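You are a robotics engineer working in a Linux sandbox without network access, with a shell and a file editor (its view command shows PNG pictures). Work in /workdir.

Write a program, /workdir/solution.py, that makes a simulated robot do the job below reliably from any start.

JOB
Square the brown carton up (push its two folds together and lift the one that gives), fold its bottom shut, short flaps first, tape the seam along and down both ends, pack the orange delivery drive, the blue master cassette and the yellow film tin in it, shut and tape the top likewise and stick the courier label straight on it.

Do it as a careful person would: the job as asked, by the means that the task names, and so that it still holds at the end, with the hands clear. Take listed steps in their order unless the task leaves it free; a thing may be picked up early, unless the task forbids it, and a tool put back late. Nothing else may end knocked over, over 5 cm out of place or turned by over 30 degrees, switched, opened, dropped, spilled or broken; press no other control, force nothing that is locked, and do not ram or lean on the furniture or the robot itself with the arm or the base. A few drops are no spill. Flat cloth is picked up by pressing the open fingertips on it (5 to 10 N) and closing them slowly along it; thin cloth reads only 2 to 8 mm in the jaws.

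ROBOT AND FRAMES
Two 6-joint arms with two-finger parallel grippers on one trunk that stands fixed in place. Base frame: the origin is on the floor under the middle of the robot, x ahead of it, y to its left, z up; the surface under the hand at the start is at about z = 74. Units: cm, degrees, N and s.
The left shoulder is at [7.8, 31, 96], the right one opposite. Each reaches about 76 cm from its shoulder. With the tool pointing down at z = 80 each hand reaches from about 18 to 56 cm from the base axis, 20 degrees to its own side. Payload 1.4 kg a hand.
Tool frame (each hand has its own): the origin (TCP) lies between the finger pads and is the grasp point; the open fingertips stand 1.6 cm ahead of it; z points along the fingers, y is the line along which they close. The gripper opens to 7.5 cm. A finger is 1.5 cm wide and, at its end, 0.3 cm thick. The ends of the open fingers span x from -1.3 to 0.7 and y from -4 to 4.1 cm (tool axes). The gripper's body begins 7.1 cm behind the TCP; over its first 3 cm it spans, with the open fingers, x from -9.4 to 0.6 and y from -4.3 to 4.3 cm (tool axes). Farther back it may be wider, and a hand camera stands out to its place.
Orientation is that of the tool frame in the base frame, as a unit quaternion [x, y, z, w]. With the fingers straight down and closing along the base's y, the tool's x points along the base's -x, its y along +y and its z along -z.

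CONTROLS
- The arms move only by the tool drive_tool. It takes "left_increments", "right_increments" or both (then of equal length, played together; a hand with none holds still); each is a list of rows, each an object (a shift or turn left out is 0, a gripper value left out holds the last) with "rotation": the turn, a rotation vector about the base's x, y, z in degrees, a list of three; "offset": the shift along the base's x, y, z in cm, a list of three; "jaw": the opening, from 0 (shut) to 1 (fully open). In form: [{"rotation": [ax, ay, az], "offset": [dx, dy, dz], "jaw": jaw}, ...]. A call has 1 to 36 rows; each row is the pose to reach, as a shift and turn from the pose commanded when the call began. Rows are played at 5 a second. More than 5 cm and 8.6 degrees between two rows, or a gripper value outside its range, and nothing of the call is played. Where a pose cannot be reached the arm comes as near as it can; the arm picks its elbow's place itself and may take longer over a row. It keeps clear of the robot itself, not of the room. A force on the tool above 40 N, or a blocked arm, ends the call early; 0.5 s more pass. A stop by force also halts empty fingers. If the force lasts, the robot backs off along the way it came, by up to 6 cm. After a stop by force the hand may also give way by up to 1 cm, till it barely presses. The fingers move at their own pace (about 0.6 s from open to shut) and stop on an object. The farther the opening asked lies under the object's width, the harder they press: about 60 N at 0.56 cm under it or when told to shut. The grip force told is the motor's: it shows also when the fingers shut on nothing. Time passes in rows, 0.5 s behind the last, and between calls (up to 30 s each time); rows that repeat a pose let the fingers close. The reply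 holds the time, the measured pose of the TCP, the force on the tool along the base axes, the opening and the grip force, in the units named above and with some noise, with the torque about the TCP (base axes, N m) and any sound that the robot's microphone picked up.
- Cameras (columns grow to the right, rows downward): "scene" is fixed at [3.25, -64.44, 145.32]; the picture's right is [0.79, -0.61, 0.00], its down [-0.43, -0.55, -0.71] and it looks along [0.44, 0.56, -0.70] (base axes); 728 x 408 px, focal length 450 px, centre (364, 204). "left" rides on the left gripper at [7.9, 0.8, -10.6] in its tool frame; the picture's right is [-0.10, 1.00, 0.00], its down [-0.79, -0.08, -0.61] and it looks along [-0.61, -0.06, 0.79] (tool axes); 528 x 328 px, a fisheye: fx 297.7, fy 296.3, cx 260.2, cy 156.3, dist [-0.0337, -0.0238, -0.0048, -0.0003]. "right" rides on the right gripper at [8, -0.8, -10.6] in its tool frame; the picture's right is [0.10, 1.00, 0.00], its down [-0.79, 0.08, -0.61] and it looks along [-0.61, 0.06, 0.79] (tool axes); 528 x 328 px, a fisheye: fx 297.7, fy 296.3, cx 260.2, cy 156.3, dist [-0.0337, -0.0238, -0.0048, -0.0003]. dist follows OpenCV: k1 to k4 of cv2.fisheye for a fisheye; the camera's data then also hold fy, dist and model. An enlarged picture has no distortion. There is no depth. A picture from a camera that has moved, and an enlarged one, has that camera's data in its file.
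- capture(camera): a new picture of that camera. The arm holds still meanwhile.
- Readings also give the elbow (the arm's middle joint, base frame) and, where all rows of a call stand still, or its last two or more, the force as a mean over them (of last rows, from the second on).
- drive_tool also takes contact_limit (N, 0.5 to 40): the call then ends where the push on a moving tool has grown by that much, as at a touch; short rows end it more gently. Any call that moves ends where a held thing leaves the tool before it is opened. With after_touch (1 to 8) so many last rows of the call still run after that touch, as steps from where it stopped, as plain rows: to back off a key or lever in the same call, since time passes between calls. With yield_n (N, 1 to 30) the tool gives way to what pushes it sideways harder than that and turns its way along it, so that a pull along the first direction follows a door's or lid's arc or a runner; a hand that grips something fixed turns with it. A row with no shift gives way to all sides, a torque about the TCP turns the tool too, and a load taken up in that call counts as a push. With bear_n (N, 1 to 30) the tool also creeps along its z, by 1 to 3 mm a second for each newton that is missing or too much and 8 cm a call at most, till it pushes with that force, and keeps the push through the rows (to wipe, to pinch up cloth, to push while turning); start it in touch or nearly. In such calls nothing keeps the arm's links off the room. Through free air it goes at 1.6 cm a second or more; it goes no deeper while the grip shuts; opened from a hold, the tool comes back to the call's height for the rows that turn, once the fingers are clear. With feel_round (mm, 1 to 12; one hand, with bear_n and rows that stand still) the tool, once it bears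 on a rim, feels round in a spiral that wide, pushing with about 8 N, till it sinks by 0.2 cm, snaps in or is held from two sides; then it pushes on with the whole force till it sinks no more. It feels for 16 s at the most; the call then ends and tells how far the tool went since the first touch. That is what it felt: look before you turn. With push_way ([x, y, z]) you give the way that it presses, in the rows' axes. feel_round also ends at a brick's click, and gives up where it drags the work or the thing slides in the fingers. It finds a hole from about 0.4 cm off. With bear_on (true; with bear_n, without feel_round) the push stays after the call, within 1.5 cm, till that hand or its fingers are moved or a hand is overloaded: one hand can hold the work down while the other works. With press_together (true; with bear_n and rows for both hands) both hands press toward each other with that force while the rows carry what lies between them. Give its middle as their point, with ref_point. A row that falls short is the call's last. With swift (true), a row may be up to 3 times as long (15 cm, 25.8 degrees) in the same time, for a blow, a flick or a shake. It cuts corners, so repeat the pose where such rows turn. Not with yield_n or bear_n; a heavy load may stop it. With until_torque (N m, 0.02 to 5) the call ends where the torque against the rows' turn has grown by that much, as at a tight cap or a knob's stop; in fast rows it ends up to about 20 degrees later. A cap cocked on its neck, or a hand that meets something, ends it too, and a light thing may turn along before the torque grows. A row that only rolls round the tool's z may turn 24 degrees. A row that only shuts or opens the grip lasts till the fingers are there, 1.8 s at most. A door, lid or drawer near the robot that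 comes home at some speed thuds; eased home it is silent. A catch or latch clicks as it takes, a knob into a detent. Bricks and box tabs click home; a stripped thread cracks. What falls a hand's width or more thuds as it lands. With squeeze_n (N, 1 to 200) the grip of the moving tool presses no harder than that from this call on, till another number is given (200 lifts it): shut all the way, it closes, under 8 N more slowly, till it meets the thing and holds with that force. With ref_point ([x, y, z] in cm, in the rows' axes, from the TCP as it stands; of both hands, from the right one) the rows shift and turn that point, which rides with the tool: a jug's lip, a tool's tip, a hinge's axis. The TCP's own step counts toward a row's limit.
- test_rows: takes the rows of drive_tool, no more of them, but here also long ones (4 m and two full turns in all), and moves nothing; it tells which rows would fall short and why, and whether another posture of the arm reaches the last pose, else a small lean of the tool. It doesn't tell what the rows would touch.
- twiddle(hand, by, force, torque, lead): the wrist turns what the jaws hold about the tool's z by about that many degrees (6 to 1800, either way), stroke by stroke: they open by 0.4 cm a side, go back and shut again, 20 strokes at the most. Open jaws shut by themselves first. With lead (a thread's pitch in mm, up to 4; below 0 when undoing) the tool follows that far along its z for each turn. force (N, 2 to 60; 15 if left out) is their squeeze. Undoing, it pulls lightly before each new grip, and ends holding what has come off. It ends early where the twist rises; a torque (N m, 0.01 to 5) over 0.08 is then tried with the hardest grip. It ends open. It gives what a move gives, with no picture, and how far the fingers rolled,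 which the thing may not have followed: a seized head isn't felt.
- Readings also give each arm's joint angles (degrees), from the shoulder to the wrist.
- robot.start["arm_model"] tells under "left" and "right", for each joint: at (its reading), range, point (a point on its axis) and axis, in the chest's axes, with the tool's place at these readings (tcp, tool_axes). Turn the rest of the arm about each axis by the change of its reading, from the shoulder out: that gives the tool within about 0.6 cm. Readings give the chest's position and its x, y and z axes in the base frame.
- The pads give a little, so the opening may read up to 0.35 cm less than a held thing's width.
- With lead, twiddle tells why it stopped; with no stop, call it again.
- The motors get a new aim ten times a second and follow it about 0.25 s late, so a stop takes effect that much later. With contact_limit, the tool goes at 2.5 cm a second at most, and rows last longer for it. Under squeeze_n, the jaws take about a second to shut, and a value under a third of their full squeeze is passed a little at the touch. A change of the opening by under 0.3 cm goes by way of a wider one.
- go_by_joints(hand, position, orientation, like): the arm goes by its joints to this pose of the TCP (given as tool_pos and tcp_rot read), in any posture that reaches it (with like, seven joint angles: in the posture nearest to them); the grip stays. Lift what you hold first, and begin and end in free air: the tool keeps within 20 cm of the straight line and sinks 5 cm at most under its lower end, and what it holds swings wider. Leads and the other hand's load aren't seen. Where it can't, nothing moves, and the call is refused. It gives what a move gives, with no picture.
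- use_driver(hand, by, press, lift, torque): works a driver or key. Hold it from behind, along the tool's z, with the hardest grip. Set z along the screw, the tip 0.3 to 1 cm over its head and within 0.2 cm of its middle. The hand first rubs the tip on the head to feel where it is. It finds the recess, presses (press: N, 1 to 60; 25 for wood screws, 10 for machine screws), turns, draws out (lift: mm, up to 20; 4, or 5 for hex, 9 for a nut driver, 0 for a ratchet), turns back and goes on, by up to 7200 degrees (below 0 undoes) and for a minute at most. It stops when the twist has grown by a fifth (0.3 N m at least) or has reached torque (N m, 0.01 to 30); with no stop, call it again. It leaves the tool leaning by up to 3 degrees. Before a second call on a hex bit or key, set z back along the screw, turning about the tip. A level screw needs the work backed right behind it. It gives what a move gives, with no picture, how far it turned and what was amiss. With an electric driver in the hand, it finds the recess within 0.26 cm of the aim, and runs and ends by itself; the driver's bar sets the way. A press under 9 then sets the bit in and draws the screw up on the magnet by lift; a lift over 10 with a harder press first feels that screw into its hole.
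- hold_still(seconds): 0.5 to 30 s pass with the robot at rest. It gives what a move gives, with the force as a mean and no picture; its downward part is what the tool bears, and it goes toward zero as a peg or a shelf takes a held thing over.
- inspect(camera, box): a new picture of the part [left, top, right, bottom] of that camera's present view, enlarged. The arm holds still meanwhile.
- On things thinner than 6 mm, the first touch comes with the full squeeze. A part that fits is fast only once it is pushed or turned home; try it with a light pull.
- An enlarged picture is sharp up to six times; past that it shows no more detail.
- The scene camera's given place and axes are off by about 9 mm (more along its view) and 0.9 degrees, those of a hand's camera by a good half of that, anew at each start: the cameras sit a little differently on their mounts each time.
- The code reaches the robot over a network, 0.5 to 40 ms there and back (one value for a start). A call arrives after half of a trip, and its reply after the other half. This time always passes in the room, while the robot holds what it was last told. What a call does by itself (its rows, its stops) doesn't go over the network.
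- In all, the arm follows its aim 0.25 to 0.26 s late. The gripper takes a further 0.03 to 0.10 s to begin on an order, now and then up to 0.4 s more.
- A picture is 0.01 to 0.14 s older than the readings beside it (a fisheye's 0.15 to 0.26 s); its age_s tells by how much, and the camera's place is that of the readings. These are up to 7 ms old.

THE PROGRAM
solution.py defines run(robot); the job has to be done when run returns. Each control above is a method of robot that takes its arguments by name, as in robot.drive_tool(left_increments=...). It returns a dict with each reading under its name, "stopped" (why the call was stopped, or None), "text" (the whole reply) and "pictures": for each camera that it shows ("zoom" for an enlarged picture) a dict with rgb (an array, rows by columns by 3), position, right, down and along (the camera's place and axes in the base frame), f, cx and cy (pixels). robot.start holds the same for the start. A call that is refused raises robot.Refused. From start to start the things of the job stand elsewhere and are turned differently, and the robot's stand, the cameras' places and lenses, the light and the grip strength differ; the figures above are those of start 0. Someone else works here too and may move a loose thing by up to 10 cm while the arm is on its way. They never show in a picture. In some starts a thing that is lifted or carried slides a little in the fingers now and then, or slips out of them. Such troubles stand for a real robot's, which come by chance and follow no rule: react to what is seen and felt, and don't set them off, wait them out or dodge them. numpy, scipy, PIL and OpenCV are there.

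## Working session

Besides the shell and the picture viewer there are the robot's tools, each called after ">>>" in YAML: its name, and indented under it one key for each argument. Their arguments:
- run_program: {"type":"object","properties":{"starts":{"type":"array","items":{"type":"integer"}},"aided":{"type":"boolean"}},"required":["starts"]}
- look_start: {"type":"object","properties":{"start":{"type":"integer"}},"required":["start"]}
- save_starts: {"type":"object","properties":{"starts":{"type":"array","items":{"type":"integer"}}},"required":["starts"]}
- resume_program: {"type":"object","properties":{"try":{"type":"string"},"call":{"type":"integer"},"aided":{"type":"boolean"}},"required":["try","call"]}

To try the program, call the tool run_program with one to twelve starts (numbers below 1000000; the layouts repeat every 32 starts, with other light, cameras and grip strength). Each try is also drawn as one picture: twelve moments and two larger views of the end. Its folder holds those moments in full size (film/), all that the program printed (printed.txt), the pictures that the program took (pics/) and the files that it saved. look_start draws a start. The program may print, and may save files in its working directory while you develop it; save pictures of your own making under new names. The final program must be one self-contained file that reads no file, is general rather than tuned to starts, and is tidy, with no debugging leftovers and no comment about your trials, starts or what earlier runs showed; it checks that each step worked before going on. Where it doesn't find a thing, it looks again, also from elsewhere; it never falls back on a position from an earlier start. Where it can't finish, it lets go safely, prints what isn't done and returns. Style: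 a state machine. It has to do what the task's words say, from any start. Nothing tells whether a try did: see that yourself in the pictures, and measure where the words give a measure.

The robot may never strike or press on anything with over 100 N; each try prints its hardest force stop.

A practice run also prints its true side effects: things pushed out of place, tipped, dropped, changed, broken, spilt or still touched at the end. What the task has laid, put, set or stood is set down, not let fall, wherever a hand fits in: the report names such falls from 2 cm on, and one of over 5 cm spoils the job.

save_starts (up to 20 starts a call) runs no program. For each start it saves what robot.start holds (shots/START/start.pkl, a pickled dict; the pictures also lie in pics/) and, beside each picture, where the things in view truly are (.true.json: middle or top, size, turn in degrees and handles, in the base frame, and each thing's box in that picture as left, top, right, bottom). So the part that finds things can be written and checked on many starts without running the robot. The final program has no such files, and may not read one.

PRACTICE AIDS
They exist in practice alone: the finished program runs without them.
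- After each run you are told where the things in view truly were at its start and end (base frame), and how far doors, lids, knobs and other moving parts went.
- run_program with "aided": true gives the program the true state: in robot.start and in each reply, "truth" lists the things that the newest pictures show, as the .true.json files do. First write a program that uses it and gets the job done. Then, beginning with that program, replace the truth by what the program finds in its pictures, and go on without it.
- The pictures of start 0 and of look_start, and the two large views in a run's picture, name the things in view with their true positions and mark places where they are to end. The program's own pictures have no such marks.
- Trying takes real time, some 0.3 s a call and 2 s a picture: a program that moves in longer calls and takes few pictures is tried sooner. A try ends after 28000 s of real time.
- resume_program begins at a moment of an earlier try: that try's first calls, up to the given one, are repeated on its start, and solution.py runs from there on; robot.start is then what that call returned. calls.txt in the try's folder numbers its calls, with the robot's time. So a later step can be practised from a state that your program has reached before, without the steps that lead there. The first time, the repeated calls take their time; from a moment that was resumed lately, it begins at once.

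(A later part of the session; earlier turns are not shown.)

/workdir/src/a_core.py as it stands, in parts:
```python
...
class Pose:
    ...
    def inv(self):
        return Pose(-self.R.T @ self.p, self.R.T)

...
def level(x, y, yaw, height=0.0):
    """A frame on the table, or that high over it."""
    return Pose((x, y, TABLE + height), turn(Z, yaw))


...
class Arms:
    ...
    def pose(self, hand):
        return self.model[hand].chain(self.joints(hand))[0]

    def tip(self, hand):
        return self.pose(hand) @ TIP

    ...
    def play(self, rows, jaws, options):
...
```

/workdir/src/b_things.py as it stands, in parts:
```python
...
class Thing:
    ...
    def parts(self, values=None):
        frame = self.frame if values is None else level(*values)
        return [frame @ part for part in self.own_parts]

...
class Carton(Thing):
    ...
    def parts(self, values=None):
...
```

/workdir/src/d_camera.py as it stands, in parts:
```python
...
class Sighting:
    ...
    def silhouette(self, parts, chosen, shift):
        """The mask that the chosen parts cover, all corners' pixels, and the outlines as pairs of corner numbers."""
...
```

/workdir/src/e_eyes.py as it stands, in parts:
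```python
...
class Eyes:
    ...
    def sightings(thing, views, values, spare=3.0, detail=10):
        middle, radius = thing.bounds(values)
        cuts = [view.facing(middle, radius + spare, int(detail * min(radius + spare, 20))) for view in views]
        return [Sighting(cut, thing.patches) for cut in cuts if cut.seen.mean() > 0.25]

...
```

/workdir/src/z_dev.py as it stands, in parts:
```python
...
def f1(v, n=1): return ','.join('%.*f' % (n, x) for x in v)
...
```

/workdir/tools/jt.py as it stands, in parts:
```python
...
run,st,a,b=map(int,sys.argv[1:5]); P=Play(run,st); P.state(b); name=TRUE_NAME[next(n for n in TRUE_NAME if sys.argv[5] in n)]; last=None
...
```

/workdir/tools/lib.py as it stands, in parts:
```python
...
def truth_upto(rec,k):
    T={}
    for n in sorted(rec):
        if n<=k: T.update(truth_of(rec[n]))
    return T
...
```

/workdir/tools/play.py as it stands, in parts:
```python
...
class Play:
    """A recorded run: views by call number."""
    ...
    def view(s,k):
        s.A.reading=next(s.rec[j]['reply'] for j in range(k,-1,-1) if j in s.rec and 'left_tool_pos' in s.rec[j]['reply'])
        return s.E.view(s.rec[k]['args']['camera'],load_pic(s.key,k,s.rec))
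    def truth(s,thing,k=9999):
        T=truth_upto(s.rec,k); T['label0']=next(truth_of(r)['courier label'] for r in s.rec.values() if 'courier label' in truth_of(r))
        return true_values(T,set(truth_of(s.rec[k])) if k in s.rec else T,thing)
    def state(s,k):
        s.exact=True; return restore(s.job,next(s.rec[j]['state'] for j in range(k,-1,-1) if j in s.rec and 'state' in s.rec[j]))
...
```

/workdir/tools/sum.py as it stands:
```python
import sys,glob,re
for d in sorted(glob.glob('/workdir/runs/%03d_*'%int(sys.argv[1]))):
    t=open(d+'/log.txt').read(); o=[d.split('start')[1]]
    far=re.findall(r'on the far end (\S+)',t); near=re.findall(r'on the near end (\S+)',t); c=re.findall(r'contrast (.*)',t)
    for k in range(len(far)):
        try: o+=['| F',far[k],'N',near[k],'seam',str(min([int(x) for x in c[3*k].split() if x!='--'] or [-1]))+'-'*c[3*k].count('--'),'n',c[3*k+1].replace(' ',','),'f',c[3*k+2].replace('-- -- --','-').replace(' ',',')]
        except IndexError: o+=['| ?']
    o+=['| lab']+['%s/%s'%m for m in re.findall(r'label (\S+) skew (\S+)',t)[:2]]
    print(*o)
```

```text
truly, at the start (base frame, cm): brown carton middle [43.2, -15.5, 74.2], turned -72.0 degrees; orange delivery drive middle [41.0, 5.1, 75.0], turned -91.0 degrees; brown carton inside top [39.2, -16.8, 80.8], turned -72.0 degrees; blue master cassette middle [53.7, 4.3, 74.8], turned 177.0 degrees; yellow film tin middle [63.1, -10.2, 75.0], turned -53.0 degrees; courier label middle [65.0, 14.9, 81.5], turned -96.0 degrees; brown carton left bottom flap middle [34.7, -14.5, 74.8], turned to 0.0 degrees (shut 90.0, open 0.0); brown carton front bottom flap middle [35.5, -18.0, 74.2], turned to 0.0 degrees (shut 90.0, open 0.0); brown carton left wall middle [42.1, -12.1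, 74.8], turned to 2.0 degrees (shut 90.0, open 0.0); brown carton back bottom flap middle [39.5, -30.4, 75.0], turned to 0.0 degrees (shut 90.0, open 0.0); brown carton back wall middle [47.2, -27.8, 75.0], turned to 178.0 degrees (shut 90.0, open 0.0); brown carton left top flap middle [49.5, -9.7, 74.8], turned to 0.0 degrees (shut 90.0, open 0.0); brown carton right bottom flap middle [40.9, -33.6, 74.4], turned to -0.0 degrees (shut 90.0, open 0.0); brown carton front top flap middle [50.9, -13.0, 74.2], turned to 0.0 degrees (shut 90.0, open 0.0); brown carton right wall middle [48.3, -31.2, 74.4], turned to 2.0 degrees (shut 90.0, open 0.0); yellow t-shirt middle [57.8, 51.3, 77.2], its own corners (two of the hem, then the upper outer ends) [[55.4, 48.6, 74.1], [56.4, 54.4, 74.1], [54.9, 60.4, 74.1], [62.4, 46.6, 74.1]], the middle of its top edge [59.0, 53.0, 79.8], 20% lying open
truly, at the end (base frame, cm): brown carton middle [40.5, -10.9, 79.0], turned 156.0 degrees; courier label middle [43.7, -4.5, 84.0], turned -112.0 degrees; red tape gun middle [53.2, -48.5, 76.9], turned -4.0 degrees; brown carton front top flap middle [41.9, -7.9, 83.8], turned to 90.3 degrees (shut 90.0, open 0.0); yellow t-shirt middle [57.8, 51.3, 77.2], its own corners (two of the hem, then the upper outer ends) [[55.4, 48.6, 74.1], [56.4, 54.4, 74.1], [54.9, 60.4, 74.1], [62.4, 46.6, 74.1]], the middle of its top edge [59.0, 53.0, 79.8], 20% lying open; brown carton right top flap middle [37.0, -1.9, 83.4], turned to 89.9 degrees (shut 90.0, open 0.0); brown carton front bottom flap middle [41.9, -7.9, 74.2], turned to 90.0 degrees (shut 90.0, open 0.0); brown carton left wall middle [52.5, -9.0, 79.0], turned to 89.1 degrees (shut 90.0, open 0.0); brown carton back top flap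 middle [44.5, -1.7, 83.8], turned to 90.3 degrees (shut 90.0, open 0.0); brown carton right wall middle [34.0, -0.6, 79.0], turned to 89.1 degrees (shut 90.0, open 0.0); brown carton back wall middle [45.9, 1.3, 79.0], turned to 90.9 degrees (shut 90.0, open 0.0)
truly, parts that move: brown carton left bottom flap turns from 90 (shut) to 0 (open) degrees: 0 at the start, 0 to 158.6 on the way, 89.8 at the end; brown carton front bottom flap turns from 90 (shut) to 0 (open) degrees: 0 at the start, -2.2 to 90.6 on the way, 90 at the end; brown carton left wall turns from 90 (shut) to 0 (open) degrees: 2 at the start, 2 to 112.3 on the way, 89.1 at the end; brown carton back bottom flap turns from 90 (shut) to 0 (open) degrees: 0 at the start, -1.1 to 90.6 on the way, 90.2 at the end; brown carton back wall turns from 90 (shut) to 0 (open) degrees: 178 at the start, 67.7 to 178 on the way, 90.9 at the end; brown carton left top flap turns from 90 (shut) to 0 (open) degrees: 0 at the start, 0 to 156.2 on the way, 89.9 at the end; brown carton right bottom flap turns from 90 (shut) to 0 (open) degrees: -0 at the start, -0 to 159.3 on the way, 92.3 at the end; brown carton front top flap turns from 90 (shut) to 0 (open) degrees: 0 at the start, -1.5 to 90.4 on the way, 90.3 at the end

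start 145: the program ran to its end; ended at 945 s after 684 calls; force stops 0; side effects: none; picture: runs/084_start145/film.png
truly, at the start (base frame, cm): orange delivery drive middle [45.3, 10.0, 75.0], turned -76.0 degrees; brown carton inside top [46.6, -7.1, 80.8], turned -125.0 degrees; blue master cassette middle [55.5, 26.7, 74.8], turned -11.0 degrees; yellow film tin middle [43.4, 28.8, 75.0], turned 146.0 degrees; courier label middle [57.6, 10.7, 81.5], turned -91.0 degrees; brown carton back bottom flap middle [35.9, -15.5, 75.0], turned to 0.0 degrees (shut 90.0, open 0.0); brown carton right bottom flap middle [34.2, -18.6, 74.4], turned to -0.0 degrees (shut 90.0, open 0.0); brown carton front bottom flap middle [43.4, -4.9, 74.2], turned to 0.0 degrees (shut 90.0, open 0.0); brown carton left bottom flap middle [45.7, -2.2, 74.8], turned to 0.0 degrees (shut 90.0, open 0.0); brown carton back wall middle [42.5, -20.2, 75.0], turned to 178.0 degrees (shut 90.0, open 0.0); brown carton right wall middle [40.5, -23.1, 74.4], turned to 2.0 degrees (shut 90.0, open 0.0); label feeder middle [60.9, 10.6, 77.7], turned -91.0 degrees; brown carton left wall middle [52.0, -6.7, 74.8], turned to 2.0 degrees (shut 90.0, open 0.0); brown carton back top flap middle [49.2, -24.9, 75.0], turned to 0.0 degrees (shut 90.0, open 0.0); brown carton front top flap middle [56.7, -14.3, 74.2], turned to 0.0 degrees (shut 90.0, open 0.0); brown carton left top flap middle [58.4, -11.2, 74.8], turned to 0.0 degrees (shut 90.0, open 0.0)
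truly, at the end (base frame, cm): brown carton middle [47.1, 1.2, 79.0], turned -27.0 degrees; courier label middle [45.0, -5.1, 84.0], turned -117.0 degrees; red tape gun middle [52.6, -40.2, 76.9], turned 8.0 degrees; brown carton back wall middle [41.6, -11.0, 79.0], turned to 93.0 degrees (shut 90.0, open 0.0); brown carton back top flap middle [43.1, -8.0, 83.8], turned to 90.3 degrees (shut 90.0, open 0.0); brown carton right top flap middle [50.4, -8.1, 83.4], turned to 90.1 degrees (shut 90.0, open 0.0); brown carton left top flap middle [38.3, -1.6, 83.4], turned to 90.0 degrees (shut 90.0, open 0.0); brown carton right wall middle [53.4, -9.5, 79.0], turned to 87.0 degrees (shut 90.0, open 0.0); brown carton front top flap middle [45.6, -1.7, 83.8], turned to 90.3 degrees (shut 90.0, open 0.0); brown carton left wall middle [35.3, -0.2, 79.0], turned to 87.0 degrees (shut 90.0, open 0.0); yellow t-shirt middle [57.8, 61.3, 77.2], its own corners (two of the hem, then the upper outer ends) [[55.4, 58.6, 74.1], [56.4, 64.4, 74.1], [54.9, 70.4, 74.1], [62.4, 56.6, 74.1]], the middle of its top edge [59.0, 63.0, 79.8], 20% lying open; label feeder middle [60.9, 10.6, 77.7], turned -91.0 degrees
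truly, parts that move: brown carton back bottom flap turns from 90 (shut) to 0 (open) degrees: 0 at the start, -2 to 90.5 on the way, 90 at the end; brown carton right bottom flap turns from 90 (shut) to 0 (open) degrees: -0 at the start, -0 to 157.6 on the way, 89.7 at the end; brown carton front bottom flap turns from 90 (shut) to 0 (open) degrees: 0 at the start, -2 to 90.5 on the way, 90 at the end; brown carton left bottom flap turns from 90 (shut) to 0 (open) degrees: 0 at the start, 0 to 160.5 on the way, 89.7 at the end; brown carton back wall turns from 90 (shut) to 0 (open) degrees: 178 at the start, 68.3 to 178 on the way, 93 at the end; brown carton right wall turns from 90 (shut) to 0 (open) degrees: 2 at the start, 2 to 111.7 on the way, 87 at the end; brown carton left wall turns from 90 (shut) to 0 (open) degrees: 2 at the start, 2 to 111.7 on the way, 87 at the end; brown carton back top flap turns from 90 (shut) to 0 (open) degrees: 0 at the start, -1.5 to 90.4 on the way, 90.3 at the end

start 147: the program ran to its end; ended at 976 s after 740 calls; force stops 0; side effects: none; picture: runs/084_start147/film.png
truly, at the start (base frame, cm): brown carton middle [39.7, -12.6, 74.2], turned -86.0 degrees; orange delivery drive middle [36.0, 5.2, 75.0], turned -98.0 degrees; brown carton inside top [35.5, -12.9, 80.8], turned -86.0 degrees; blue master cassette middle [50.9, 22.6, 74.8], turned 40.0 degrees; yellow film tin middle [48.9, 3.6, 75.0], turned 77.0 degrees; courier label middle [66.9, 10.0, 81.5], turned -80.0 degrees; brown carton front bottom flap middle [31.6, -13.1, 74.2], turned to 0.0 degrees (shut 90.0, open 0.0); brown carton left bottom flap middle [31.8, -9.6, 74.8], turned to 0.0 degrees (shut 90.0, open 0.0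); brown carton back bottom flap middle [32.5, -26.1, 75.0], turned to 0.0 degrees (shut 90.0, open 0.0); brown carton left wall middle [39.5, -9.1, 74.8], turned to 2.0 degrees (shut 90.0, open 0.0); brown carton back wall middle [40.6, -25.6, 75.0], turned to 178.0 degrees (shut 90.0, open 0.0); brown carton right bottom flap middle [33.1, -29.6, 74.4], turned to -0.0 degrees (shut 90.0, open 0.0); brown carton right wall middle [40.8, -29.1, 74.4], turned to 2.0 degrees (shut 90.0, open 0.0); brown carton left top flap middle [47.2, -8.6, 74.8], turned to 0.0 degrees (shut 90.0, open 0.0); brown carton front top flap middle [47.8, -12.0, 74.2], turned to 0.0 degrees (shut 90.0, open 0.0); brown carton back top flap middle [48.7, -25.0, 75.0], turned to 0.0 degrees (shut 90.0, open 0.0)
truly, at the end (base frame, cm): brown carton middle [40.7, -10.7, 79.0], turned 154.0 degrees; courier label middle [45.5, -4.2, 84.0], turned -120.0 degrees; red tape gun middle [46.4, -43.2, 76.9], turned -6.0 degrees; brown carton front top flap middle [42.2, -7.7, 83.8], turned to 90.2 degrees (shut 90.0, open 0.0); yellow t-shirt middle [52.8, 56.3, 77.2], its own corners (two of the hem, then the upper outer ends) [[50.4, 53.6, 74.1], [51.4, 59.4, 74.1], [49.9, 65.4, 74.1], [57.4, 51.6, 74.1]], the middle of its top edge [54.0, 58.0, 79.8], 20% lying open; brown carton front bottom flap middle [42.2, -7.7, 74.2], turned to 90.0 degrees (shut 90.0, open 0.0); brown carton right top flap middle [37.2, -1.4, 83.3], turned to 91.2 degrees (shut 90.0, open 0.0); brown carton left wall middle [52.5, -9.0, 79.0], turned to 87.0 degrees (shut 90.0, open 0.0); brown carton back top flap middle [44.5, -1.4, 83.8], turned to 90.3 degrees (shut 90.0, open 0.0); brown carton right wall middle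 [34.2, -0.1, 79.0], turned to 87.0 degrees (shut 90.0, open 0.0); brown carton back wall middle [46.0, 1.6, 79.0], turned to 93.0 degrees (shut 90.0, open 0.0)
truly, parts that move: brown carton front bottom flap turns from 90 (shut) to 0 (open) degrees: 0 at the start, -1.5 to 90.7 on the way, 90 at the end; brown carton left bottom flap turns from 90 (shut) to 0 (open) degrees: 0 at the start, 0 to 157.3 on the way, 89.8 at the end; brown carton back bottom flap turns from 90 (shut) to 0 (open) degrees: 0 at the start, -1.9 to 90.7 on the way, 90 at the end; brown carton left wall turns from 90 (shut) to 0 (open) degrees: 2 at the start, 2 to 111.8 on the way, 87 at the end; brown carton back wall turns from 90 (shut) to 0 (open) degrees: 178 at the start, 68.2 to 178 on the way, 93 at the end; brown carton right bottom flap turns from 90 (shut) to 0 (open) degrees: -0 at the start, -0 to 159.4 on the way, 96.6 at the end; brown carton right wall turns from 90 (shut) to 0 (open) degrees: 2 at the start, 2 to 111.8 on the way, 87 at the end; brown carton left top flap turns from 90 (shut) to 0 (open) degrees: 0 at the start, 0 to 156 on the way, 90 at the end
```

```bash
cd /workdir; grep -H '!!' runs/084_start*/log.txt | cut -c1-200; python3 tools/sum.py 84; grep -H "NO \|ROOM\|LACK" runs/084_start*/log.txt | cut -c10-140 | head -50; grep -h "t[0-9]*'\]" runs/084_start*/log.txt
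```

```text
runs/084_start134/log.txt:!! #445 tape: stopped in row 18 (right hand): the arm was blocked; the commanded pose is now the measured one
runs/084_start134/log.txt:!! #491 tape: stopped in row 18 (right hand): the arm was blocked; the commanded pose is now the measured one
runs/084_start138/log.txt:!! #153 square_up: the carton did not open
runs/084_start138/log.txt:!! #207 square_up: the carton did not open
runs/084_start138/log.txt:!! #526 short_flaps: a flap did not fold
runs/084_start140/log.txt:!! #563 take_label: stopped in row 1 (left hand): the force on the tool passed its limit at 40 N (the readings are from after the stop); the commanded pose is now the measure
runs/084_start140/log.txt:!! #587 take_label: stopped in row 1 (left hand): the force on the tool passed its limit at 40 N (the readings are from after the stop); the commanded pose is now the measure
runs/084_start140/log.txt:!! #611 take_label: stopped in row 1 (left hand): the force on the tool passed its limit at 40 N (the readings are from after the stop); the commanded pose is now the measure
runs/084_start143/log.txt:!! #324 pack: stopped in row 8 (left hand): the held thing left the tool; the commanded pose is now the measured one
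runs/084_start145/log.txt:!! #153 lay_out: the flat carton did not slide to its place
runs/084_start145/log.txt:!! #261 tape: stopped in row 1 (right hand): the held thing left the tool; the commanded pose is now the measured one
runs/084_start147/log.txt:!! #74 survey: the label feeder was not found
129 | F ...x.x.......x N ....x....x..x..... seam 49 n 105,92,79 f 2,5,5 | F ..x.x.x....x N .....x..x...x... seam 57 n 58,29,24 f 18,19,22 | lab 0.42/6.3 0.90/1.4
133 | F ...x..x....x N ....x....x.x...... seam 44 n 115,111,110 f 17,17,15 | F ..x.x.x....x N ....x....x..x... seam 53 n 101,62,48 f 34,34,32 | lab 0.47/1.4 0.89/0.7
134 | F ...x..x....x N .....x...x..x.... seam 17 n 132,120,116 f 8,8,7 | F ..x.x.x....x N ....x....x..x... seam 34 n 75,45,38 f 23,22,18 | lab 0.49/0.0 0.89/1.4
136 | F ...x.x.......x N ....x...x...x..... seam 31 n 79,79,71 f 14,11,0 | F ..xx.x..x...x. N .....x..x...x... seam 48 n 94,92,94 f 0,7,6 | lab 0.42/0.0 0.77/1.4
138 | F ...x...x....x N ....x...x..x..... seam 33 n 128,113,115 f 18,19,20 | F ..x.x.x....x N ....x...x..x.... seam 63 n 90,63,55 f 27,24,19 | lab 0.41/4.9 0.90/0.7
140 | F ...x..x....x N .....x...x..x..... seam 25 n 136,117,114 f 11,11,11 | F ..xx..x....x N ....x....x..x... seam 60 n 134,97,89 f 24,17,11 | lab 0.40/5.6 0.90/1.4
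141 | F ...x..x....x N ........x...x...x.... seam 33 n 105,107,103 f 5,6,3 | F ..x.xx.......x N ....x...x...x... seam 50 n 88,64,56 f 20,18,17 | lab 0.41/1.4 0.88/2.1
142 | F ...x..x....x N ....x...x..x...... seam 62 n 114,112,103 f 7,7,5 | F .xxx..x....x N ....x...x..x.xx. seam 64 n 123,66,57 f 8,10,12 | lab 0.46/0.7 0.90/0.7
143 | F ...x..x....x N ....x...x...x.... seam 0 n 85,78,83 f 6,5,4 | F ..x.x.x....x N ....x....x..x... seam 41 n 66,55,48 f 14,11,10 | lab 0.45/-0.7 0.87/0.7
144 | F ...x..x....x N ....x...x..x...... seam 44 n 127,109,109 f 9,7,7 | F ..x.x.x....x N ....x...x..x..x. seam 59 n 134,102,102 f - | lab 0.41/5.6 0.90/2.1
145 | F ...x..x....x N ....x....x.x..... seam 59 n 120,107,102 f 19,18,18 | F ..x.x.x....x N x....x..x..x... seam 60 n 120,87,81 f 30,30,26 | lab 0.47/2.8 0.89/0.0
147 | F ...x..x....x N ....x....x...x.... seam 44 n 103,97,97 f 22,15,0 | F .xxx..x....x N ....x...x...x.x. seam 53 n 80,60,51 f 12,19,19 | lab 0.39/7.7 0.89/-3.5
start129/log.txt:  #261 LACK 16 put_back right
start129/log.txt:  #513 LACK 15 put_back right
start133/log.txt:  #257 LACK 10 put_back right
start133/log.txt:  #503 LACK 11 put_back right
start134/log.txt:  #188 LACK 8 tape right
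start134/log.txt:  #246 LACK 12 put_back right
start134/log.txt:  #589 LACK 9 put_back right
start136/log.txt:  ROOM -1.1 drag.plan.pinching {'pitch': 53, 'share': 1.0}
start136/log.txt:  ROOM -3.8 drag.plan.pinching {'pitch': 53, 'share': 1.0}
start136/log.txt:  #93 see tin NO 0.08 err -9.5,17.2,0.0
start136/log.txt:  #98 see tin NO 0.03 err -14.3,12.7,0.0
start136/log.txt:  #103 see tin NO 0.24 err -12.0,17.3,0.0
start136/log.txt:  ROOM -2.2 drag.plan.pinching {'pitch': 53, 'share': 1.0}
start136/log.txt:  ROOM -3.2 drag.plan.pinching {'pitch': 53, 'share': 1.0}
start136/log.txt:  #318 LACK 12 put_back right
start136/log.txt:  #351 see carton NO 0.30 err -3.1,0.1,-2.9,25.0
start136/log.txt:  #358 see carton NO 0.13 err -4.6,1.1,5.6,-32.6
start136/log.txt:  ROOM -1.0 turn_gun.plan {'yaw': 41.0, 'nearer': 0, 'aside': -49.0}
start136/log.txt:  #613 LACK 10 put_back right
start136/log.txt:  #637 see feeder NO 0.36 err 0.3,0.2,-4.6
start138/log.txt:  #375 LACK 10 put_back right
start138/log.txt:  #534 LACK 5 park right
start138/log.txt:  #677 LACK 10 put_back right
start140/log.txt:  #266 LACK 17 put_back right
start140/log.txt:  #535 LACK 15 put_back right
start141/log.txt:  #200 LACK 4 tape right
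start141/log.txt:  #261 LACK 12 put_back right
start141/log.txt:  #520 LACK 9 put_back right
start142/log.txt:  #267 LACK 14 put_back right
start142/log.txt:  #516 LACK 13 put_back right
start143/log.txt:  #260 LACK 12 put_back right
start143/log.txt:  #323 LACK 5 pack left
start143/log.txt:  ROOM -2.0 pack.plan {'yaw': 180, 'lean': 17.0}
start143/log.txt:  ROOM -2.0 pack.plan {'yaw': 180, 'lean': 17.0}
start143/log.txt:  #370 LACK 13 pack left
start143/log.txt:  #561 LACK 11 put_back right
start144/log.txt:  ROOM -7.9 turn_gun.plan {'yaw': -3.0, 'nearer': 0, 'aside': -47.0}
start144/log.txt:  #317 LACK 14 put_back right
start144/log.txt:  #417 LACK 9 pack left
start144/log.txt:  #575 LACK 12 put_back right
start145/log.txt:  #360 LACK 15 put_back right
start145/log.txt:  #617 LACK 15 put_back right
start147/log.txt:  #44 see feeder NO 0.25 err 1.5,-0.3,-5.8
start147/log.txt:  #49 see feeder NO 0.11 err 0.4,-0.9,11.1
start147/log.txt:  #54 see feeder NO 0.20 err 1.9,0.8,-1.4
start147/log.txt:  #71 see feeder NO 0.36 err 0.9,0.5,-1.4
start147/log.txt:  #74 see feeder NO 0.15 err 1.0,-0.8,21.2
start147/log.txt:  #124 see feeder NO 0.21 err 1.4,-0.3,-1.4
start147/log.txt:  #129 see feeder NO 0.19 err 0.6,-2.1,14.8
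start147/log.txt:  #134 see feeder NO 0.21 err 1.7,0.7,-0.9
   ['-3.7,0.9,-3.2 t4', '5.5,1.1,-3.2 t0', '-1.1,1.3,-1.6 t4']
   ['3.7,-1.2,-3.3 t0', '-5.4,-1.4,-2.9 t4', '0.9,-1.6,-1.1 t5']
   ['-3.4,1.2,-3.0 t8', '5.4,1.4,-2.9 t4', '-0.9,1.3,-0.9 t1']
   ['3.5,-1.1,-3.3 t0', '-5.3,-1.4,-3.1 t1', '1.1,-1.5,-1.3 t2']
   ['-3.6,1.1,-3.3 t0', '5.2,1.3,-3.2 t0', '-1.0,1.2,-1.4 t1']
   ['-3.7,1.4,-3.3 t0', '5.2,1.6,-3.2 t0', '-0.7,1.4,-1.4 t1']
   ['3.6,-1.3,-3.3 t4', '-5.8,-1.4,-2.8 t6', '0.7,-1.5,-1.6 t4']
   ['4.0,-1.4,-3.2 t0', '-5.4,-1.5,-2.9 t4', '0.9,-1.4,-1.1 t5']
   ['4.5,-2.3,-3.3 t0', '-4.9,-2.1,-3.0 t2', '1.1,-1.5,-1.2 t4']
   ['3.7,-0.8,-3.3 t4', '-5.5,-1.1,-3.0 t2', '0.9,-0.8,-1.6 t4']
   ['-3.8,1.2,-3.3 t0', '5.0,1.4,-3.2 t0', '-0.9,1.5,-1.4 t1']
   ['3.6,-1.2,-3.2 t5', '-5.7,-1.4,-2.7 t7', '0.7,-1.2,-1.6 t5']
```

```bash
cd /workdir; sed -n 882,952p src/f_job.py; sed -n '/class Feeder/,/^class /p' src/b_things.py; sed -n '/#535/,$p' runs/084_start140/log.txt | cut -c1-200
```

```text
    def take_label(self):
        """Pinch the label's free end and peel it off the feeder."""
        arms, pilot, feeder = self.arms, self.pilot, self.feeder
        self.swing(self.tape_place, (4.0, 10.0))
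        self.eyes.locate(feeder, ["left"])

        def plan(pitch, tilt):
            return within(feeder.frame, *({"left": finger("left", (x, 0, z), pitch, tilt, roll=-90)}
                                          for x, z in ((-8, 8), (-3.8, 7.5), (-6.8, 9), (-11, 14))))

        choice, _ = pilot.choose(plan, pilot.solids(feeder), 3.4, pitch=(65, 60, 55), tilt=(10, 20, 30, 40, 0))
        before, edge, *away = plan(**choice)
        self.label_tilt, self.label_skew = choice["tilt"], 0.0
        pilot.go(before, {"left": 3.4})
        arms.move(edge, speed=5)
        arms.move(jaws={"left": 0})
        arms.move(*away, speed=4)
        (behind,) = self.eyes.look(["left"])
        pilot.cargo["left"] = np.array([(0, 0, z, 4.0) for z in (4, 8)])
        pilot.go(self.offering(-2, -4.5, 8))
        label = Pose(arms.tip("left"), self.facing(0).R @ turn(Y, 30)) @ Pose(3.9 * X)
        match, skew = self.eyes.find_label(self.eyes.lookout({"right": label.p}, 7, lean=0), label)
        if match < 0.25 and behind.area("pale", feeder.frame @ Pose((0.9, 0, 7.5)), 5, 5) > 10:
            pilot.cargo["left"] = np.empty((0, 4))
            raise Trouble("the label stayed on its feeder")
        if match > 0.3 and abs(skew) > 7:  # it has turned in the fingers
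            self.label_skew = 0.7 * skew
        return self.stick_label

    def offering(self, x, y, z):
        """The step that holds the label, sloping down along the seam, at a place over the lid."""
        pose = finger("left", (x, y, z), 64, self.label_tilt, yaw=-self.label_skew, roll=-90)
        return {"left": self.facing(0, self.carton.lid) @ pose}

    def stick_label(self):
        """Lay the label's far end on the lid, hold it there with the right hand, slip the left one out and press it on."""
        arms, pilot, left = self.arms, self.pilot, self.offering

        def right(x, z, press=0.0):
            return {"right": self.facing(0, self.carton.lid) @ finger("right", (x, 0, z), 35, 0, -press * Z, yaw=65)}

        arms.move(left(-2, 0, 8))
        arms.move(left(-2, 0, 4.5), left(-3.1, 0, 1.6), speed=3)
        pilot.cargo["left"] = np.zeros((1, 4))
        pilot.go(right(4, 4), {"right": 0})
        pilot.cargo["left"] = np.empty((0, 4))
        arms.move(right(4, 0.3), right(4, 0.3, 8), speed=5)
        arms.move(left(-3.1, 0, 1.8), jaws={"left": 1.1}, dwell=3)
        arms.move(left(-5.4, 0, 2.2), left(-8, 0, 2.5), left(-10, 0, 5), speed=4)
        pilot.park("left")
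        arms.move(right(4, 0.3), right(4, 3), right(-3, 3), right(-3, 0.3), right(-3, 0.3, 8), right(-3, 0.3), right(-3, 5), speed=5)
        return self.check_label

    def check_label(self):
        views = self.eyes.locate(self.carton)
        match, skew = max(self.eyes.find_label([view], self.facing(0, self.carton.lid)) for view in views)
        if match < 0.25 or abs(skew) > 8:
            print("Not done: the label does not lie straight on the lid.")
        return self.tidy

    def tidy(self):
        """Slide the gun back to where it lay and take the hands away."""
        self.eyes.locate(self.gun, ["right"])
        if (self.gun.frame.gap(self.gun_home) > (2.5, 12)).any():
            self.slide_gun(self.gun_home)
        self.pilot.park()
        return None


def run(robot):
    Job(robot).run()
class Feeder(Thing):
    """The label feeder: the origin is under the middle of the label, which juts out along -x."""

    YAWS = range(-66, 67, 6)

    def __init__(self):
        body, label = slab((-1.9, 9.2), (-5.7, 5.7), (0, 7.3)), slab((-5, 3.6), (-2.8, 2.8), (7.4, 7.5))
        super().__init__("label feeder", [body, label, slab((-5, 0), (-2.8, 2.8), (0, 7.4))], {"dark": [0], "pale": [1]})


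class Carton(Thing):
  #535 LACK 15 put_back right
#541 t756 == lay_gun_down  box 43.5,-4.9,79.0 y63 r-0 p0 th87 bot 89?/89?/90?/90? top 90/90?/90/90?
  #554 contrast 62 60 62 63 65 66 66 67 65 65 63 60 62 64 65 68 69 71 84
  #554 contrast 134 97 89
  #554 contrast 24 17 11
#557 t776 == check_tape L[0.2,3.5,6.6] F-0,0,2 w0.0|  box 43.5,-5.0,79.0 y63 r-0 p0 th87 bot 89?/89?/90?/90 top 90/90/90/90
  #563 stopped: stopped in row 1 (left hand): the force on the tool passed its limit at 40 N (the readings are from after the stop); the commanded pose is now the measured one
!! #563 take_label: stopped in row 1 (left hand): the force on the tool passed its limit at 40 N (the readings are from after the stop); the commanded pose is now the measured one
#563 t785     box 43.5,-4.9,79.0 y63 r0 p0 th87 bot 89?/89?/90/90 top 90?/90/90/90
  #587 stopped: stopped in row 1 (left hand): the force on the tool passed its limit at 40 N (the readings are from after the stop); the commanded pose is now the measured one
!! #587 take_label: stopped in row 1 (left hand): the force on the tool passed its limit at 40 N (the readings are from after the stop); the commanded pose is now the measured one
#587 t815    R[-7.4,-13.2,6.9] F0,0,-0 w7.5|  box 43.5,-4.9,79.0 y63 r0 p-0 th87 bot 89?/89?/90/90? top 90/90/90/90
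  #611 stopped: stopped in row 1 (left hand): the force on the tool passed its limit at 40 N (the readings are from after the stop); the commanded pose is now the measured one
!! #611 take_label: stopped in row 1 (left hand): the force on the tool passed its limit at 40 N (the readings are from after the stop); the commanded pose is now the measured one
#611 t845    R[-7.4,-13.4,6.9] F0,-0,0 w7.5|  box 43.5,-4.9,79.0 y63 r0 p-0 th87 bot 89?/89?/90/90? top 90/90/90/90
  #643 label 0.40 skew 5.6
#643 t886 == take_label L[-1.4,-4.0,8.3] F0,-0,-0 w0.0| R[-3.1,-11.2,17.3] F0,-0,-0 w7.5|  box 43.5,-4.9,79.0 y63 r0 p-0 th87 bot 89?/89?/90?/90? top 90/90/90/90
#651 t907 == stick_label R[-2.6,0.2,4.6] F-0,-1,2 w0.0|  box 43.5,-4.9,79.0 y63 r0 p-0 th87 bot 89?/89?/90?/90? top 90/90/90/90
  #658 label 0.90 skew 1.4
  #658 label 0.80 skew 1.4
  #658 label 0.74 skew 1.4
#658 t913 == check_label L[-12.4,4.0,9.6] F0,0,-1 w7.5| R[-7.1,-13.1,6.9] F0,-0,0 w7.5|  box 43.5,-4.9,79.0 y63 r0 p-0 th87 bot 89?/89?/90?/90? top 90/90/90/90
#676 t936 == tidy  box 43.5,-5.0,79.0 y63 r-0 p0 th87 bot 89?/89?/90?/90 top 90/90/90/90
cpu 65
```

```bash
cd /workdir && cat tools/jt.py; sed -n '/^class Arms/,$p' src/a_core.py
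```

```text
import sys
exec(open('/workdir/tools/play.py').read())
run,st,a,b=map(int,sys.argv[1:5]); P=Play(run,st); P.state(b); name=TRUE_NAME[next(n for n in TRUE_NAME if sys.argv[5] in n)]; last=None
for k in range(a,b):
    r=P.rec.get(k)
    if r and r['name'] in('drive_tool','go_by_joints'):
        y=P.A.reading=r['reply']; c=f1(truth_upto(P.rec,k)[name]['centre'])
        print(k,*['%s%d %s J%s F%s w%.1f'%(h[0],len(r['args'][h+'_increments']),f1(P.A.tip(h)-74*Z,1),f1(P.A.joints(h)[1:4],0),f1(y[h+'_force'],0),y[h+'_width']) for h in HANDS if h+'_increments' in r['args']], 'STOP' if y['stopped'] else '', c if c!=last else ''); last=c
class Arms:
    """Both arms. A step, {hand: Pose}, tells where the tools are to be; the orders allow for the soft joints."""

    SHORTFALL = r"(left|right) hand out of reach.*?row (\d+).*?short by ([\d.]+) cm and ([\d.]+) degrees"

    def __init__(self, robot):
        self.robot, self.reading = robot, robot.start
        chest = Pose(robot.start["chest position"], np.array(robot.start["chest axes"]).T)
        self.model = {hand: ArmModel(robot.start["arm_model"][hand], chest) for hand in HANDS}
        self.load = {hand: (0.0, NOTHING) for hand in HANDS}  # weight carried, and where in the tool
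        self.aim, self.sent, self.heard = {}, {}, []
        self.adrift = {}  # by how many cm the commanded pose is in doubt, after stops and rows that fell short
        for hand in HANDS:
            self.take_as_read(hand)

    def take_as_read(self, hand, adrift=0.0):
        self.aim[hand], self.sent[hand], self.adrift[hand] = self.pose(hand), self.read_pose(hand), adrift

    def anchor(self, hand):
        """Make a hand's commanded pose known again, by ordering outright the pose that it is read at."""
        if self.adrift[hand]:
            position, orientation, joints = (self.reading[hand + name] for name in ("_tool_pos", "_tcp_rot", "_joint angles"))
            self.take_as_read(hand)
            with contextlib.suppress(self.robot.Refused):
                self.reading = self.robot.go_by_joints(hand=hand, position=position, orientation=orientation, like=joints)

    def read_pose(self, hand):
        return Pose(self.reading[hand + "_tool_pos"], Rotation.from_quat(self.reading[hand + "_tcp_rot"]).as_matrix())

    def rest(self):
        self.reading = self.robot.hold_still(seconds=0.5)

    def joints(self, hand):
        return np.array(self.reading[hand + "_joint angles"], float)[ArmModel.USED] + self.model[hand].bias

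    def pose(self, hand):
        return self.model[hand].chain(self.joints(hand))[0]

    def tip(self, hand):
        return self.pose(hand) @ TIP

    def lag(self):
        """How far fingertips are from where they are meant to be."""
        return max(np.linalg.norm(self.tip(hand) - self.aim[hand] @ TIP) for hand in HANDS)

    def width(self, hand):
        return self.reading[hand + "_width"]

    def strained(self, hand, joints, pose):
        """The joint angles to order so that the arm rests at `joints` with its load and the pose's force."""
        model, (weight, centre) = self.model[hand], self.load[hand]
        pushes = ((pose.force, pose.point), (weight * Z, centre))
        return joints + sum(model.give(joints, point) @ force for force, point in pushes if force.any())

    def order(self, hand, pose):
        model = self.model[hand]
        joints = self.strained(hand, model.solve(pose, 4.0)[0], pose)
        if model.room(joints) < 3.0:
            joints = model.solve(model.chain(joints)[0])[0]
        return model.seat.inv() @ model.chain(joints - model.bias)[0]

    def push(self, hand, point=TIP):
        """The force that a tool point exerts, from how far the joints have given way."""
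        model, joints = self.model[hand], self.joints(hand)
        ordered = model.solve(model.seat @ self.sent[hand], -10.0)[0] + model.bias
        return np.linalg.lstsq(model.give(joints, point), ordered - self.strained(hand, joints, Pose()), rcond=None)[0]

    def move(self, *steps, speed=15.0, spin=38.0, jaws=None, dwell=0, **options):
        """Go straight through the steps at cm/s and degrees/s; `jaws` gives openings in cm."""
        jaws = jaws or {}
        path = [{hand: self.aim[hand] for hand in HANDS if any(hand in step for step in (jaws, *steps))}]
        clock = [0.0]
        for step in steps or [{}]:
            pairs = [(path[-1][hand], pose) for hand, pose in step.items()]
            times = [max(*a.gap(b) / (speed, spin), np.linalg.norm(a.force - b.force) / (3 * speed)) for a, b in pairs]
            clock.append(clock[-1] + max(times + [1e-3]))
            path.append({**path[-1], **step})
        rows = [{hand: self.sent[hand] for hand in path[0]}]
        for moment in np.linspace(0, clock[-1], math.ceil(5 * clock[-1]) + 1)[1:]:
            leg, share = divmod(np.interp(moment, clock, np.arange(len(clock))) - 1e-9, 1)
            before, after, last = path[int(leg)], path[int(leg) + 1], rows[-1]
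            row = {hand: self.order(hand, before[hand].toward(after[hand], share)) for hand in last}
            parts = int(np.max([last[hand].gap(row[hand]) / (4.9, 8.4) for hand in last])) + 1
            rows += [{hand: last[hand].toward(row[hand], (k + 1) / parts) for hand in last} for k in range(parts)]
        rows = rows[1:] + rows[-1:] * dwell
        for chunk in np.array_split(rows, math.ceil(len(rows) / 36)):
            self.play(chunk, jaws, options)
        self.aim.update(path[-1])

    def play(self, rows, jaws, options):
        call = {}
        for hand in rows[0]:
            begin = self.sent[hand]
            jaw = {"jaw": float(jaws[hand] / OPENING)} if hand in jaws else {}
            call[hand + "_increments"] = [{"offset": (row[hand].p - begin.p).tolist(),
                                           "rotation": to_rotvec(row[hand].R @ begin.R.T).tolist(), **jaw} for row in rows]
        self.reading = self.robot.drive_tool(**call, **options)
        self.heard.append(str(self.reading.get("heard") or ""))
        if self.reading["stopped"]:
            for hand in HANDS:
                self.take_as_read(hand, 1.0)
            raise Trouble(self.reading["stopped"])
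        played = len(rows)
        for hand, row, length, angle in re.findall(self.SHORTFALL, self.reading["text"]):
            played = min(played, int(row))
            self.adrift[hand] += 0.1 + float(length) + float(angle) / 8
        self.sent.update(rows[played - 1])
        if max(self.adrift.values()) > 4.0:
            for hand in rows[0]:
                self.anchor(hand)
                self.aim[hand] = self.pose(hand)
            raise Trouble("a pose was out of reach")
        if played < len(rows):
            self.play(rows[played:], jaws, options)
```

```bash
cd /workdir && python3 tools/jt.py 84 140 557 645 feeder | cut -c1-200 | head -70; python3 - <<'EOF'
exec(open('/workdir/tools/play.py').read())
P=Play(84,140)
for k in (562,563,586,587,610,611,634,635,636):
    r=P.rec[k]; print(k,r['name'],{a:(len(v),v[-1]) if a.endswith('ments') else v for a,v in r['args'].items()}, f1(r['reply'].get('left_joint angles',[0])))
print(P.rec[563]['reply']['text'][:900])
EOF
```

```text
562 drive_tool {'left_increments': (5, {'offset': [4.17921608938655, 0.3568395673736333, -0.5546522843537076], 'rotation': [-0.04832159370761092, 0.0027166850973240207, -0.0007067328014036664]})} 18.2,55.4,0.0,97.6,-36.1,100.1,100.1
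563 drive_tool {'left_increments': (1, {'offset': [4.1799239625106566e-09, 3.5769787132267084e-10, -5.54706502953195e-10], 'rotation': [-4.458106817736227e-11, 1.843923934591839e-12, -5.37868734196117e-13], 'jaw': 0.0})} 18.2,54.5,0.0,97.8,-37.5,100.2,100.2
586 drive_tool {'left_increments': (5, {'offset': [4.172949829279126, 0.4282390457437977, -0.552798316338766], 'rotation': [-0.04487022496627687, 0.0010276547271768197, 0.0005065264159619506]})} 14.6,57.3,0.0,96.3,-38.6,88.0,98.8
587 drive_tool {'left_increments': (1, {'offset': [4.172832746007771e-09, 4.291322852623125e-10, -5.526743507289211e-10], 'rotation': [-2.5200384034311975e-11, 8.764862162512634e-11, -3.521866750811166e-12], 'jaw': 0.0})} 14.5,56.8,0.0,96.4,-40.1,87.2,98.8
610 drive_tool {'left_increments': (5, {'offset': [4.176010572181255, 0.3994801383316542, -0.5526581770322991], 'rotation': [-0.04377126075775394, 0.0009784284155557425, 0.0005236856809819948]})} 14.5,57.3,0.0,96.0,-38.3,87.3,98.6
611 drive_tool {'left_increments': (1, {'offset': [4.176797574473312e-09, 4.001741160664096e-10, -5.529727786779404e-10], 'rotation': [-4.0267417753959524e-11, 3.246338950874154e-13, 5.141003445044537e-13], 'jaw': 0.0})} 14.5,56.9,0.0,95.9,-39.9,87.0,98.8
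634 drive_tool {'left_increments': (5, {'offset': [4.17491006615014, 0.4033120078466155, -0.5551862636379497], 'rotation': [-0.04904269861529202, 0.0029603433603066125, -0.0008283784028325366]})} 18.4,56.7,0.0,94.9,-34.8,100.9,100.4
635 drive_tool {'left_increments': (1, {'offset': [4.176669676780875e-09, 4.0390446542915015e-10, -5.557154736379744e-10], 'rotation': [-6.39626167956463e-11, -8.931794585380194e-11, 1.087577249688705e-12], 'jaw': 0.0})} 18.4,56.1,0.0,95.0,-35.6,101.0,100.3
636 drive_tool {'left_increments': (13, {'offset': [-7.081799233634399, -0.6394911823958154, 6.58671805088872], 'rotation': [0.08688092754208133, -0.006382004072297478, 0.001636627423454182]})} 22.1,37.3,0.0,114.8,-34.4,104.1,102.0
t: 785.3
left_tool_pos: [65.21, 9.12, 82.76]
left_tcp_rot: [-0.587, 0.603, -0.421, 0.339]
left_force: [0.5, -0.6, -0.8]
left_mean force: [-5.45, 1.41, 2.29]
left_wrist_torque: [0.0, -0.02, -0.01]
left_width: 0.03
left_grip_force: 60.0
left_joint angles: [18.2, 54.5, 0.0, 97.8, -37.5, 100.2, 100.2]
left_elbow: [28.32, 22.61, 111.31]
right_tool_pos: [59.58, -27.19, 92.28]
right_tcp_rot: [-0.469, 0.814, 0.16, 0.303]
right_force: [-0.6, 0.2, -0.5]
right_mean force: [0.44, 0.45, -0.02]
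right_wrist_torque: [-0.01, -0.01, -0.04]
right_width: 7.49
right_grip_force: 0.1
right_joint angles: [-3.8, 48.3, 0.0, 52.7, 57.2, 55.5, -57.0]
right_elbow: [27.7, -31.41, 113.58]
left joints allow a turn about the tool's z of: [220.0, -10.0]
chest position: [0.02, -0.01, 96.0]
chest axes: [[1.0, 0.0, 0.0], [0.0, 1.0, 0.0], [0.0, 0.0, 1.0]]
stops so far: 1, the hardest at 40 N
stopped in row 1 (left hand): theTraceback (most recent call last):
  File "/workdir/tools/jt.py", line 3, in <module>
    run,st,a,b=map(int,sys.argv[1:5]); P=Play(run,st); P.state(b); name=TRUE_NAME[next(n for n in TRUE_NAME if sys.argv[5] in n)]; last=None
                                                                                  ~~~~^^^^^^^^^^^^^^^^^^^^^^^^^^^^^^^^^^^^^^^^^^
StopIteration
```

```bash
cd /workdir && grep feeder runs/084_start140/shares.txt; echo; for d in runs/084_start*; do echo $d $(grep feeder $d/shares.txt | tail -1); done; for d in runs/083_start* runs/082_start*; do echo $d $(grep feeder $d/shares.txt | tail -1); done | cut -c6-; python3 - <<'EOF'
exec(open('/workdir/tools/play.py').read())
P=Play(84,140)
print(P.rec[563]['reply']['text'][900:])
P.state(643)
F=P.job.feeder; Ft=level(*P.truth(F,5)[:3]); print(P.truth(F,5), F.values)
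for k in (561,562,563,585,586,587,609,610,611,633,634,635):
    r=P.rec[k]; P.A.reading=y=r['reply']; T=truth_upto(P.rec,k)
    print(k,f1(Ft.inv()@P.A.tip('left')),f1(y['left_force']),y.get('left_mean force'),y['left_width'],f1(Ft.inv()@T['courier label']['centre']), f1(Ft.R.T@P.A.pose('left').R[:,2],2), f1(Ft.R.T@P.A.pose('left').R[:,0],2))
EOF
```

```text
43 label feeder 0.56 0.8,0.4,-1.7
560 label feeder 0.59 0.8,0.4,-1.9
584 label feeder 0.59 1.0,0.4,-0.9
608 label feeder 0.61 1.2,0.3,-1.3
632 label feeder 0.59 1.6,0.1,-1.3

runs/084_start129 539 label feeder 0.69 1.1,0.1,-1.3
runs/084_start133 528 label feeder 0.58 0.2,0.0,-0.5
runs/084_start134 613 label feeder 0.65 0.2,0.3,-1.8
runs/084_start136 642 label feeder 0.64 0.1,-0.2,-0.6
runs/084_start138 702 label feeder 0.63 0.2,0.4,-1.0
runs/084_start140 632 label feeder 0.59 1.6,0.1,-1.3
runs/084_start141 544 label feeder 0.60 0.5,-0.4,-2.1
runs/084_start142 541 label feeder 0.61 0.2,-0.1,-1.1
runs/084_start143 586 label feeder 0.63 0.8,-0.0,-1.0
runs/084_start144 599 label feeder 0.62 1.1,0.7,-1.6
runs/084_start145 641 label feeder 0.64 0.0,0.1,-0.7
runs/084_start147 697 label feeder 0.49 -0.4,-0.8,-0.2
083_start128 599 label feeder 0.60 0.4,0.6,-0.7
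083_start130 533 label feeder 0.64 0.4,0.3,-0.2
083_start131 578 label feeder 0.67 0.7,0.5,-1.7
083_start132 536 label feeder 0.60 -0.0,0.1,-0.8
083_start135 548 label feeder 0.69 0.2,0.4,0.0
083_start136 48 label feeder 0.62 0.1,-0.5,-0.3
083_start137 533 label feeder 0.63 0.4,-0.0,-1.6
083_start139 531 label feeder 0.57 0.0,-0.4,-1.0
083_start146 540 label feeder 0.61 -0.3,-0.2,-1.2
083_start158 575 label feeder 0.66 0.3,-0.4,-0.5
083_start58 541 label feeder 0.66 0.4,0.2,0.7
083_start59 575 label feeder 0.61 0.2,-0.7,3.2
082_start26 562 label feeder 0.58 0.4,0.1,2.0
082_start29 542 label feeder 0.62 0.2,-0.1,-0.1
082_start54 532 label feeder 0.63 0.4,0.1,-1.4
082_start55 566 label feeder 0.52 0.4,0.5,1.9
082_start56 622 label feeder 0.65 0.2,-0.1,-1.2
082_start57 540 label feeder 0.59 0.2,-0.3,-1.8
082_start58 43 label feeder 0.62 0.2,0.3,1.4
082_start59 44 label feeder 0.46 0.1,-0.4,0.5
082_start60 561 label feeder 0.58 0.6,-0.1,0.1
082_start61 566 label feeder 0.63 0.3,0.2,0.2
082_start62 647 label feeder 0.66 0.5,0.1,-0.7
082_start63 541 label feeder 0.65 0.1,-0.1,-1.6
 force on the tool passed its limit at 40 N (the readings are from after the stop); the commanded pose is now the measured one
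[69.3 10.1  7. ] [70.87 10.19  5.75]
561 -6.7,-0.1,7.9 0.7,-0.1,2.0 None 3.46 0.0,0.0,7.5 0.88,-0.21,-0.43 -0.19,-0.98,0.08
562 -2.6,-0.3,7.2 -3.8,1.2,1.8 None 3.46 0.0,0.0,7.5 0.88,-0.21,-0.42 -0.19,-0.98,0.08
563 -2.3,-0.4,8.6 0.5,-0.6,-0.8 [-5.45, 1.41, 2.29] 0.03 0.3,-0.0,8.3 0.90,-0.21,-0.39 -0.19,-0.98,0.09
585 -6.6,-0.3,7.6 1.4,-0.4,0.7 None 3.36 0.1,-0.0,7.5 0.84,-0.36,-0.40 -0.33,-0.93,0.15
586 -2.4,-0.3,7.2 -1.7,-0.4,1.1 None 3.36 0.1,-0.0,7.5 0.84,-0.36,-0.40 -0.32,-0.93,0.15
587 -2.2,-0.5,8.3 2.6,-0.4,0.8 [-6.63, 2.28, 3.87] 0.03 0.4,-0.0,8.3 0.85,-0.37,-0.37 -0.34,-0.93,0.16
609 -6.3,-0.2,7.8 -0.5,0.4,2.2 None 3.43 0.3,-0.0,7.5 0.84,-0.37,-0.40 -0.33,-0.93,0.15
610 -2.4,-0.4,7.3 -2.8,-0.4,0.7 None 3.43 0.3,-0.0,7.5 0.84,-0.37,-0.40 -0.33,-0.93,0.16
611 -2.0,-0.6,8.5 0.8,-0.1,-0.1 [-5.56, 1.56, 3.0] 0.03 0.7,-0.2,8.3 0.85,-0.38,-0.37 -0.34,-0.93,0.16
633 -5.6,-0.2,7.7 0.4,0.0,2.0 None 3.43 0.6,-0.2,7.5 0.88,-0.20,-0.43 -0.18,-0.98,0.08
634 -1.9,-0.6,7.1 -2.2,0.1,1.4 None 3.43 0.6,-0.2,7.5 0.89,-0.20,-0.42 -0.18,-0.98,0.08
635 -1.6,-0.7,8.0 -1.5,0.3,0.7 [-3.45, 0.57, 1.62] 0.03 0.8,-0.2,8.2 0.89,-0.20,-0.40 -0.18,-0.98,0.09
```

```bash
cd /workdir && cat > tmp/fd.py <<'EOF'
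exec(open('/workdir/tools/play.py').read())
ims=[]
for run,st,k in ((84,140,560),(84,147,44),(84,147,124),(84,136,637),(84,129,539),(84,144,599)):
    P=Play(run,st); ks=[j for j in P.rec if 'state' in P.rec[j]]; P.state(min(j for j in ks if j>=k))
    while P.rec[k]['args'].get('camera')!='left': k-=1
    V=P.view(k); F=P.job.feeder; t=P.truth(F,5)
    s=P.E.sightings(F,[V],t,3.0,20)[0]
    im=s.view.rgb[:,:,::-1].copy()
    for (_,ch),col in zip(s.patches,((0,255,0),(255,0,255))):
        m=s.silhouette(F.parts(t),ch,s.shift)[0]; cv2.drawContours(im,cv2.findContours(m,cv2.RETR_LIST,cv2.CHAIN_APPROX_NONE)[0],-1,col,1)
    ims.append(cv2.resize(im,(420,420)))
cv2.imwrite('tmp/fd.png',np.vstack([np.hstack(ims[:3]),np.hstack(ims[3:])]))
EOF
python3 tmp/fd.py
```

```text
(no output)
```

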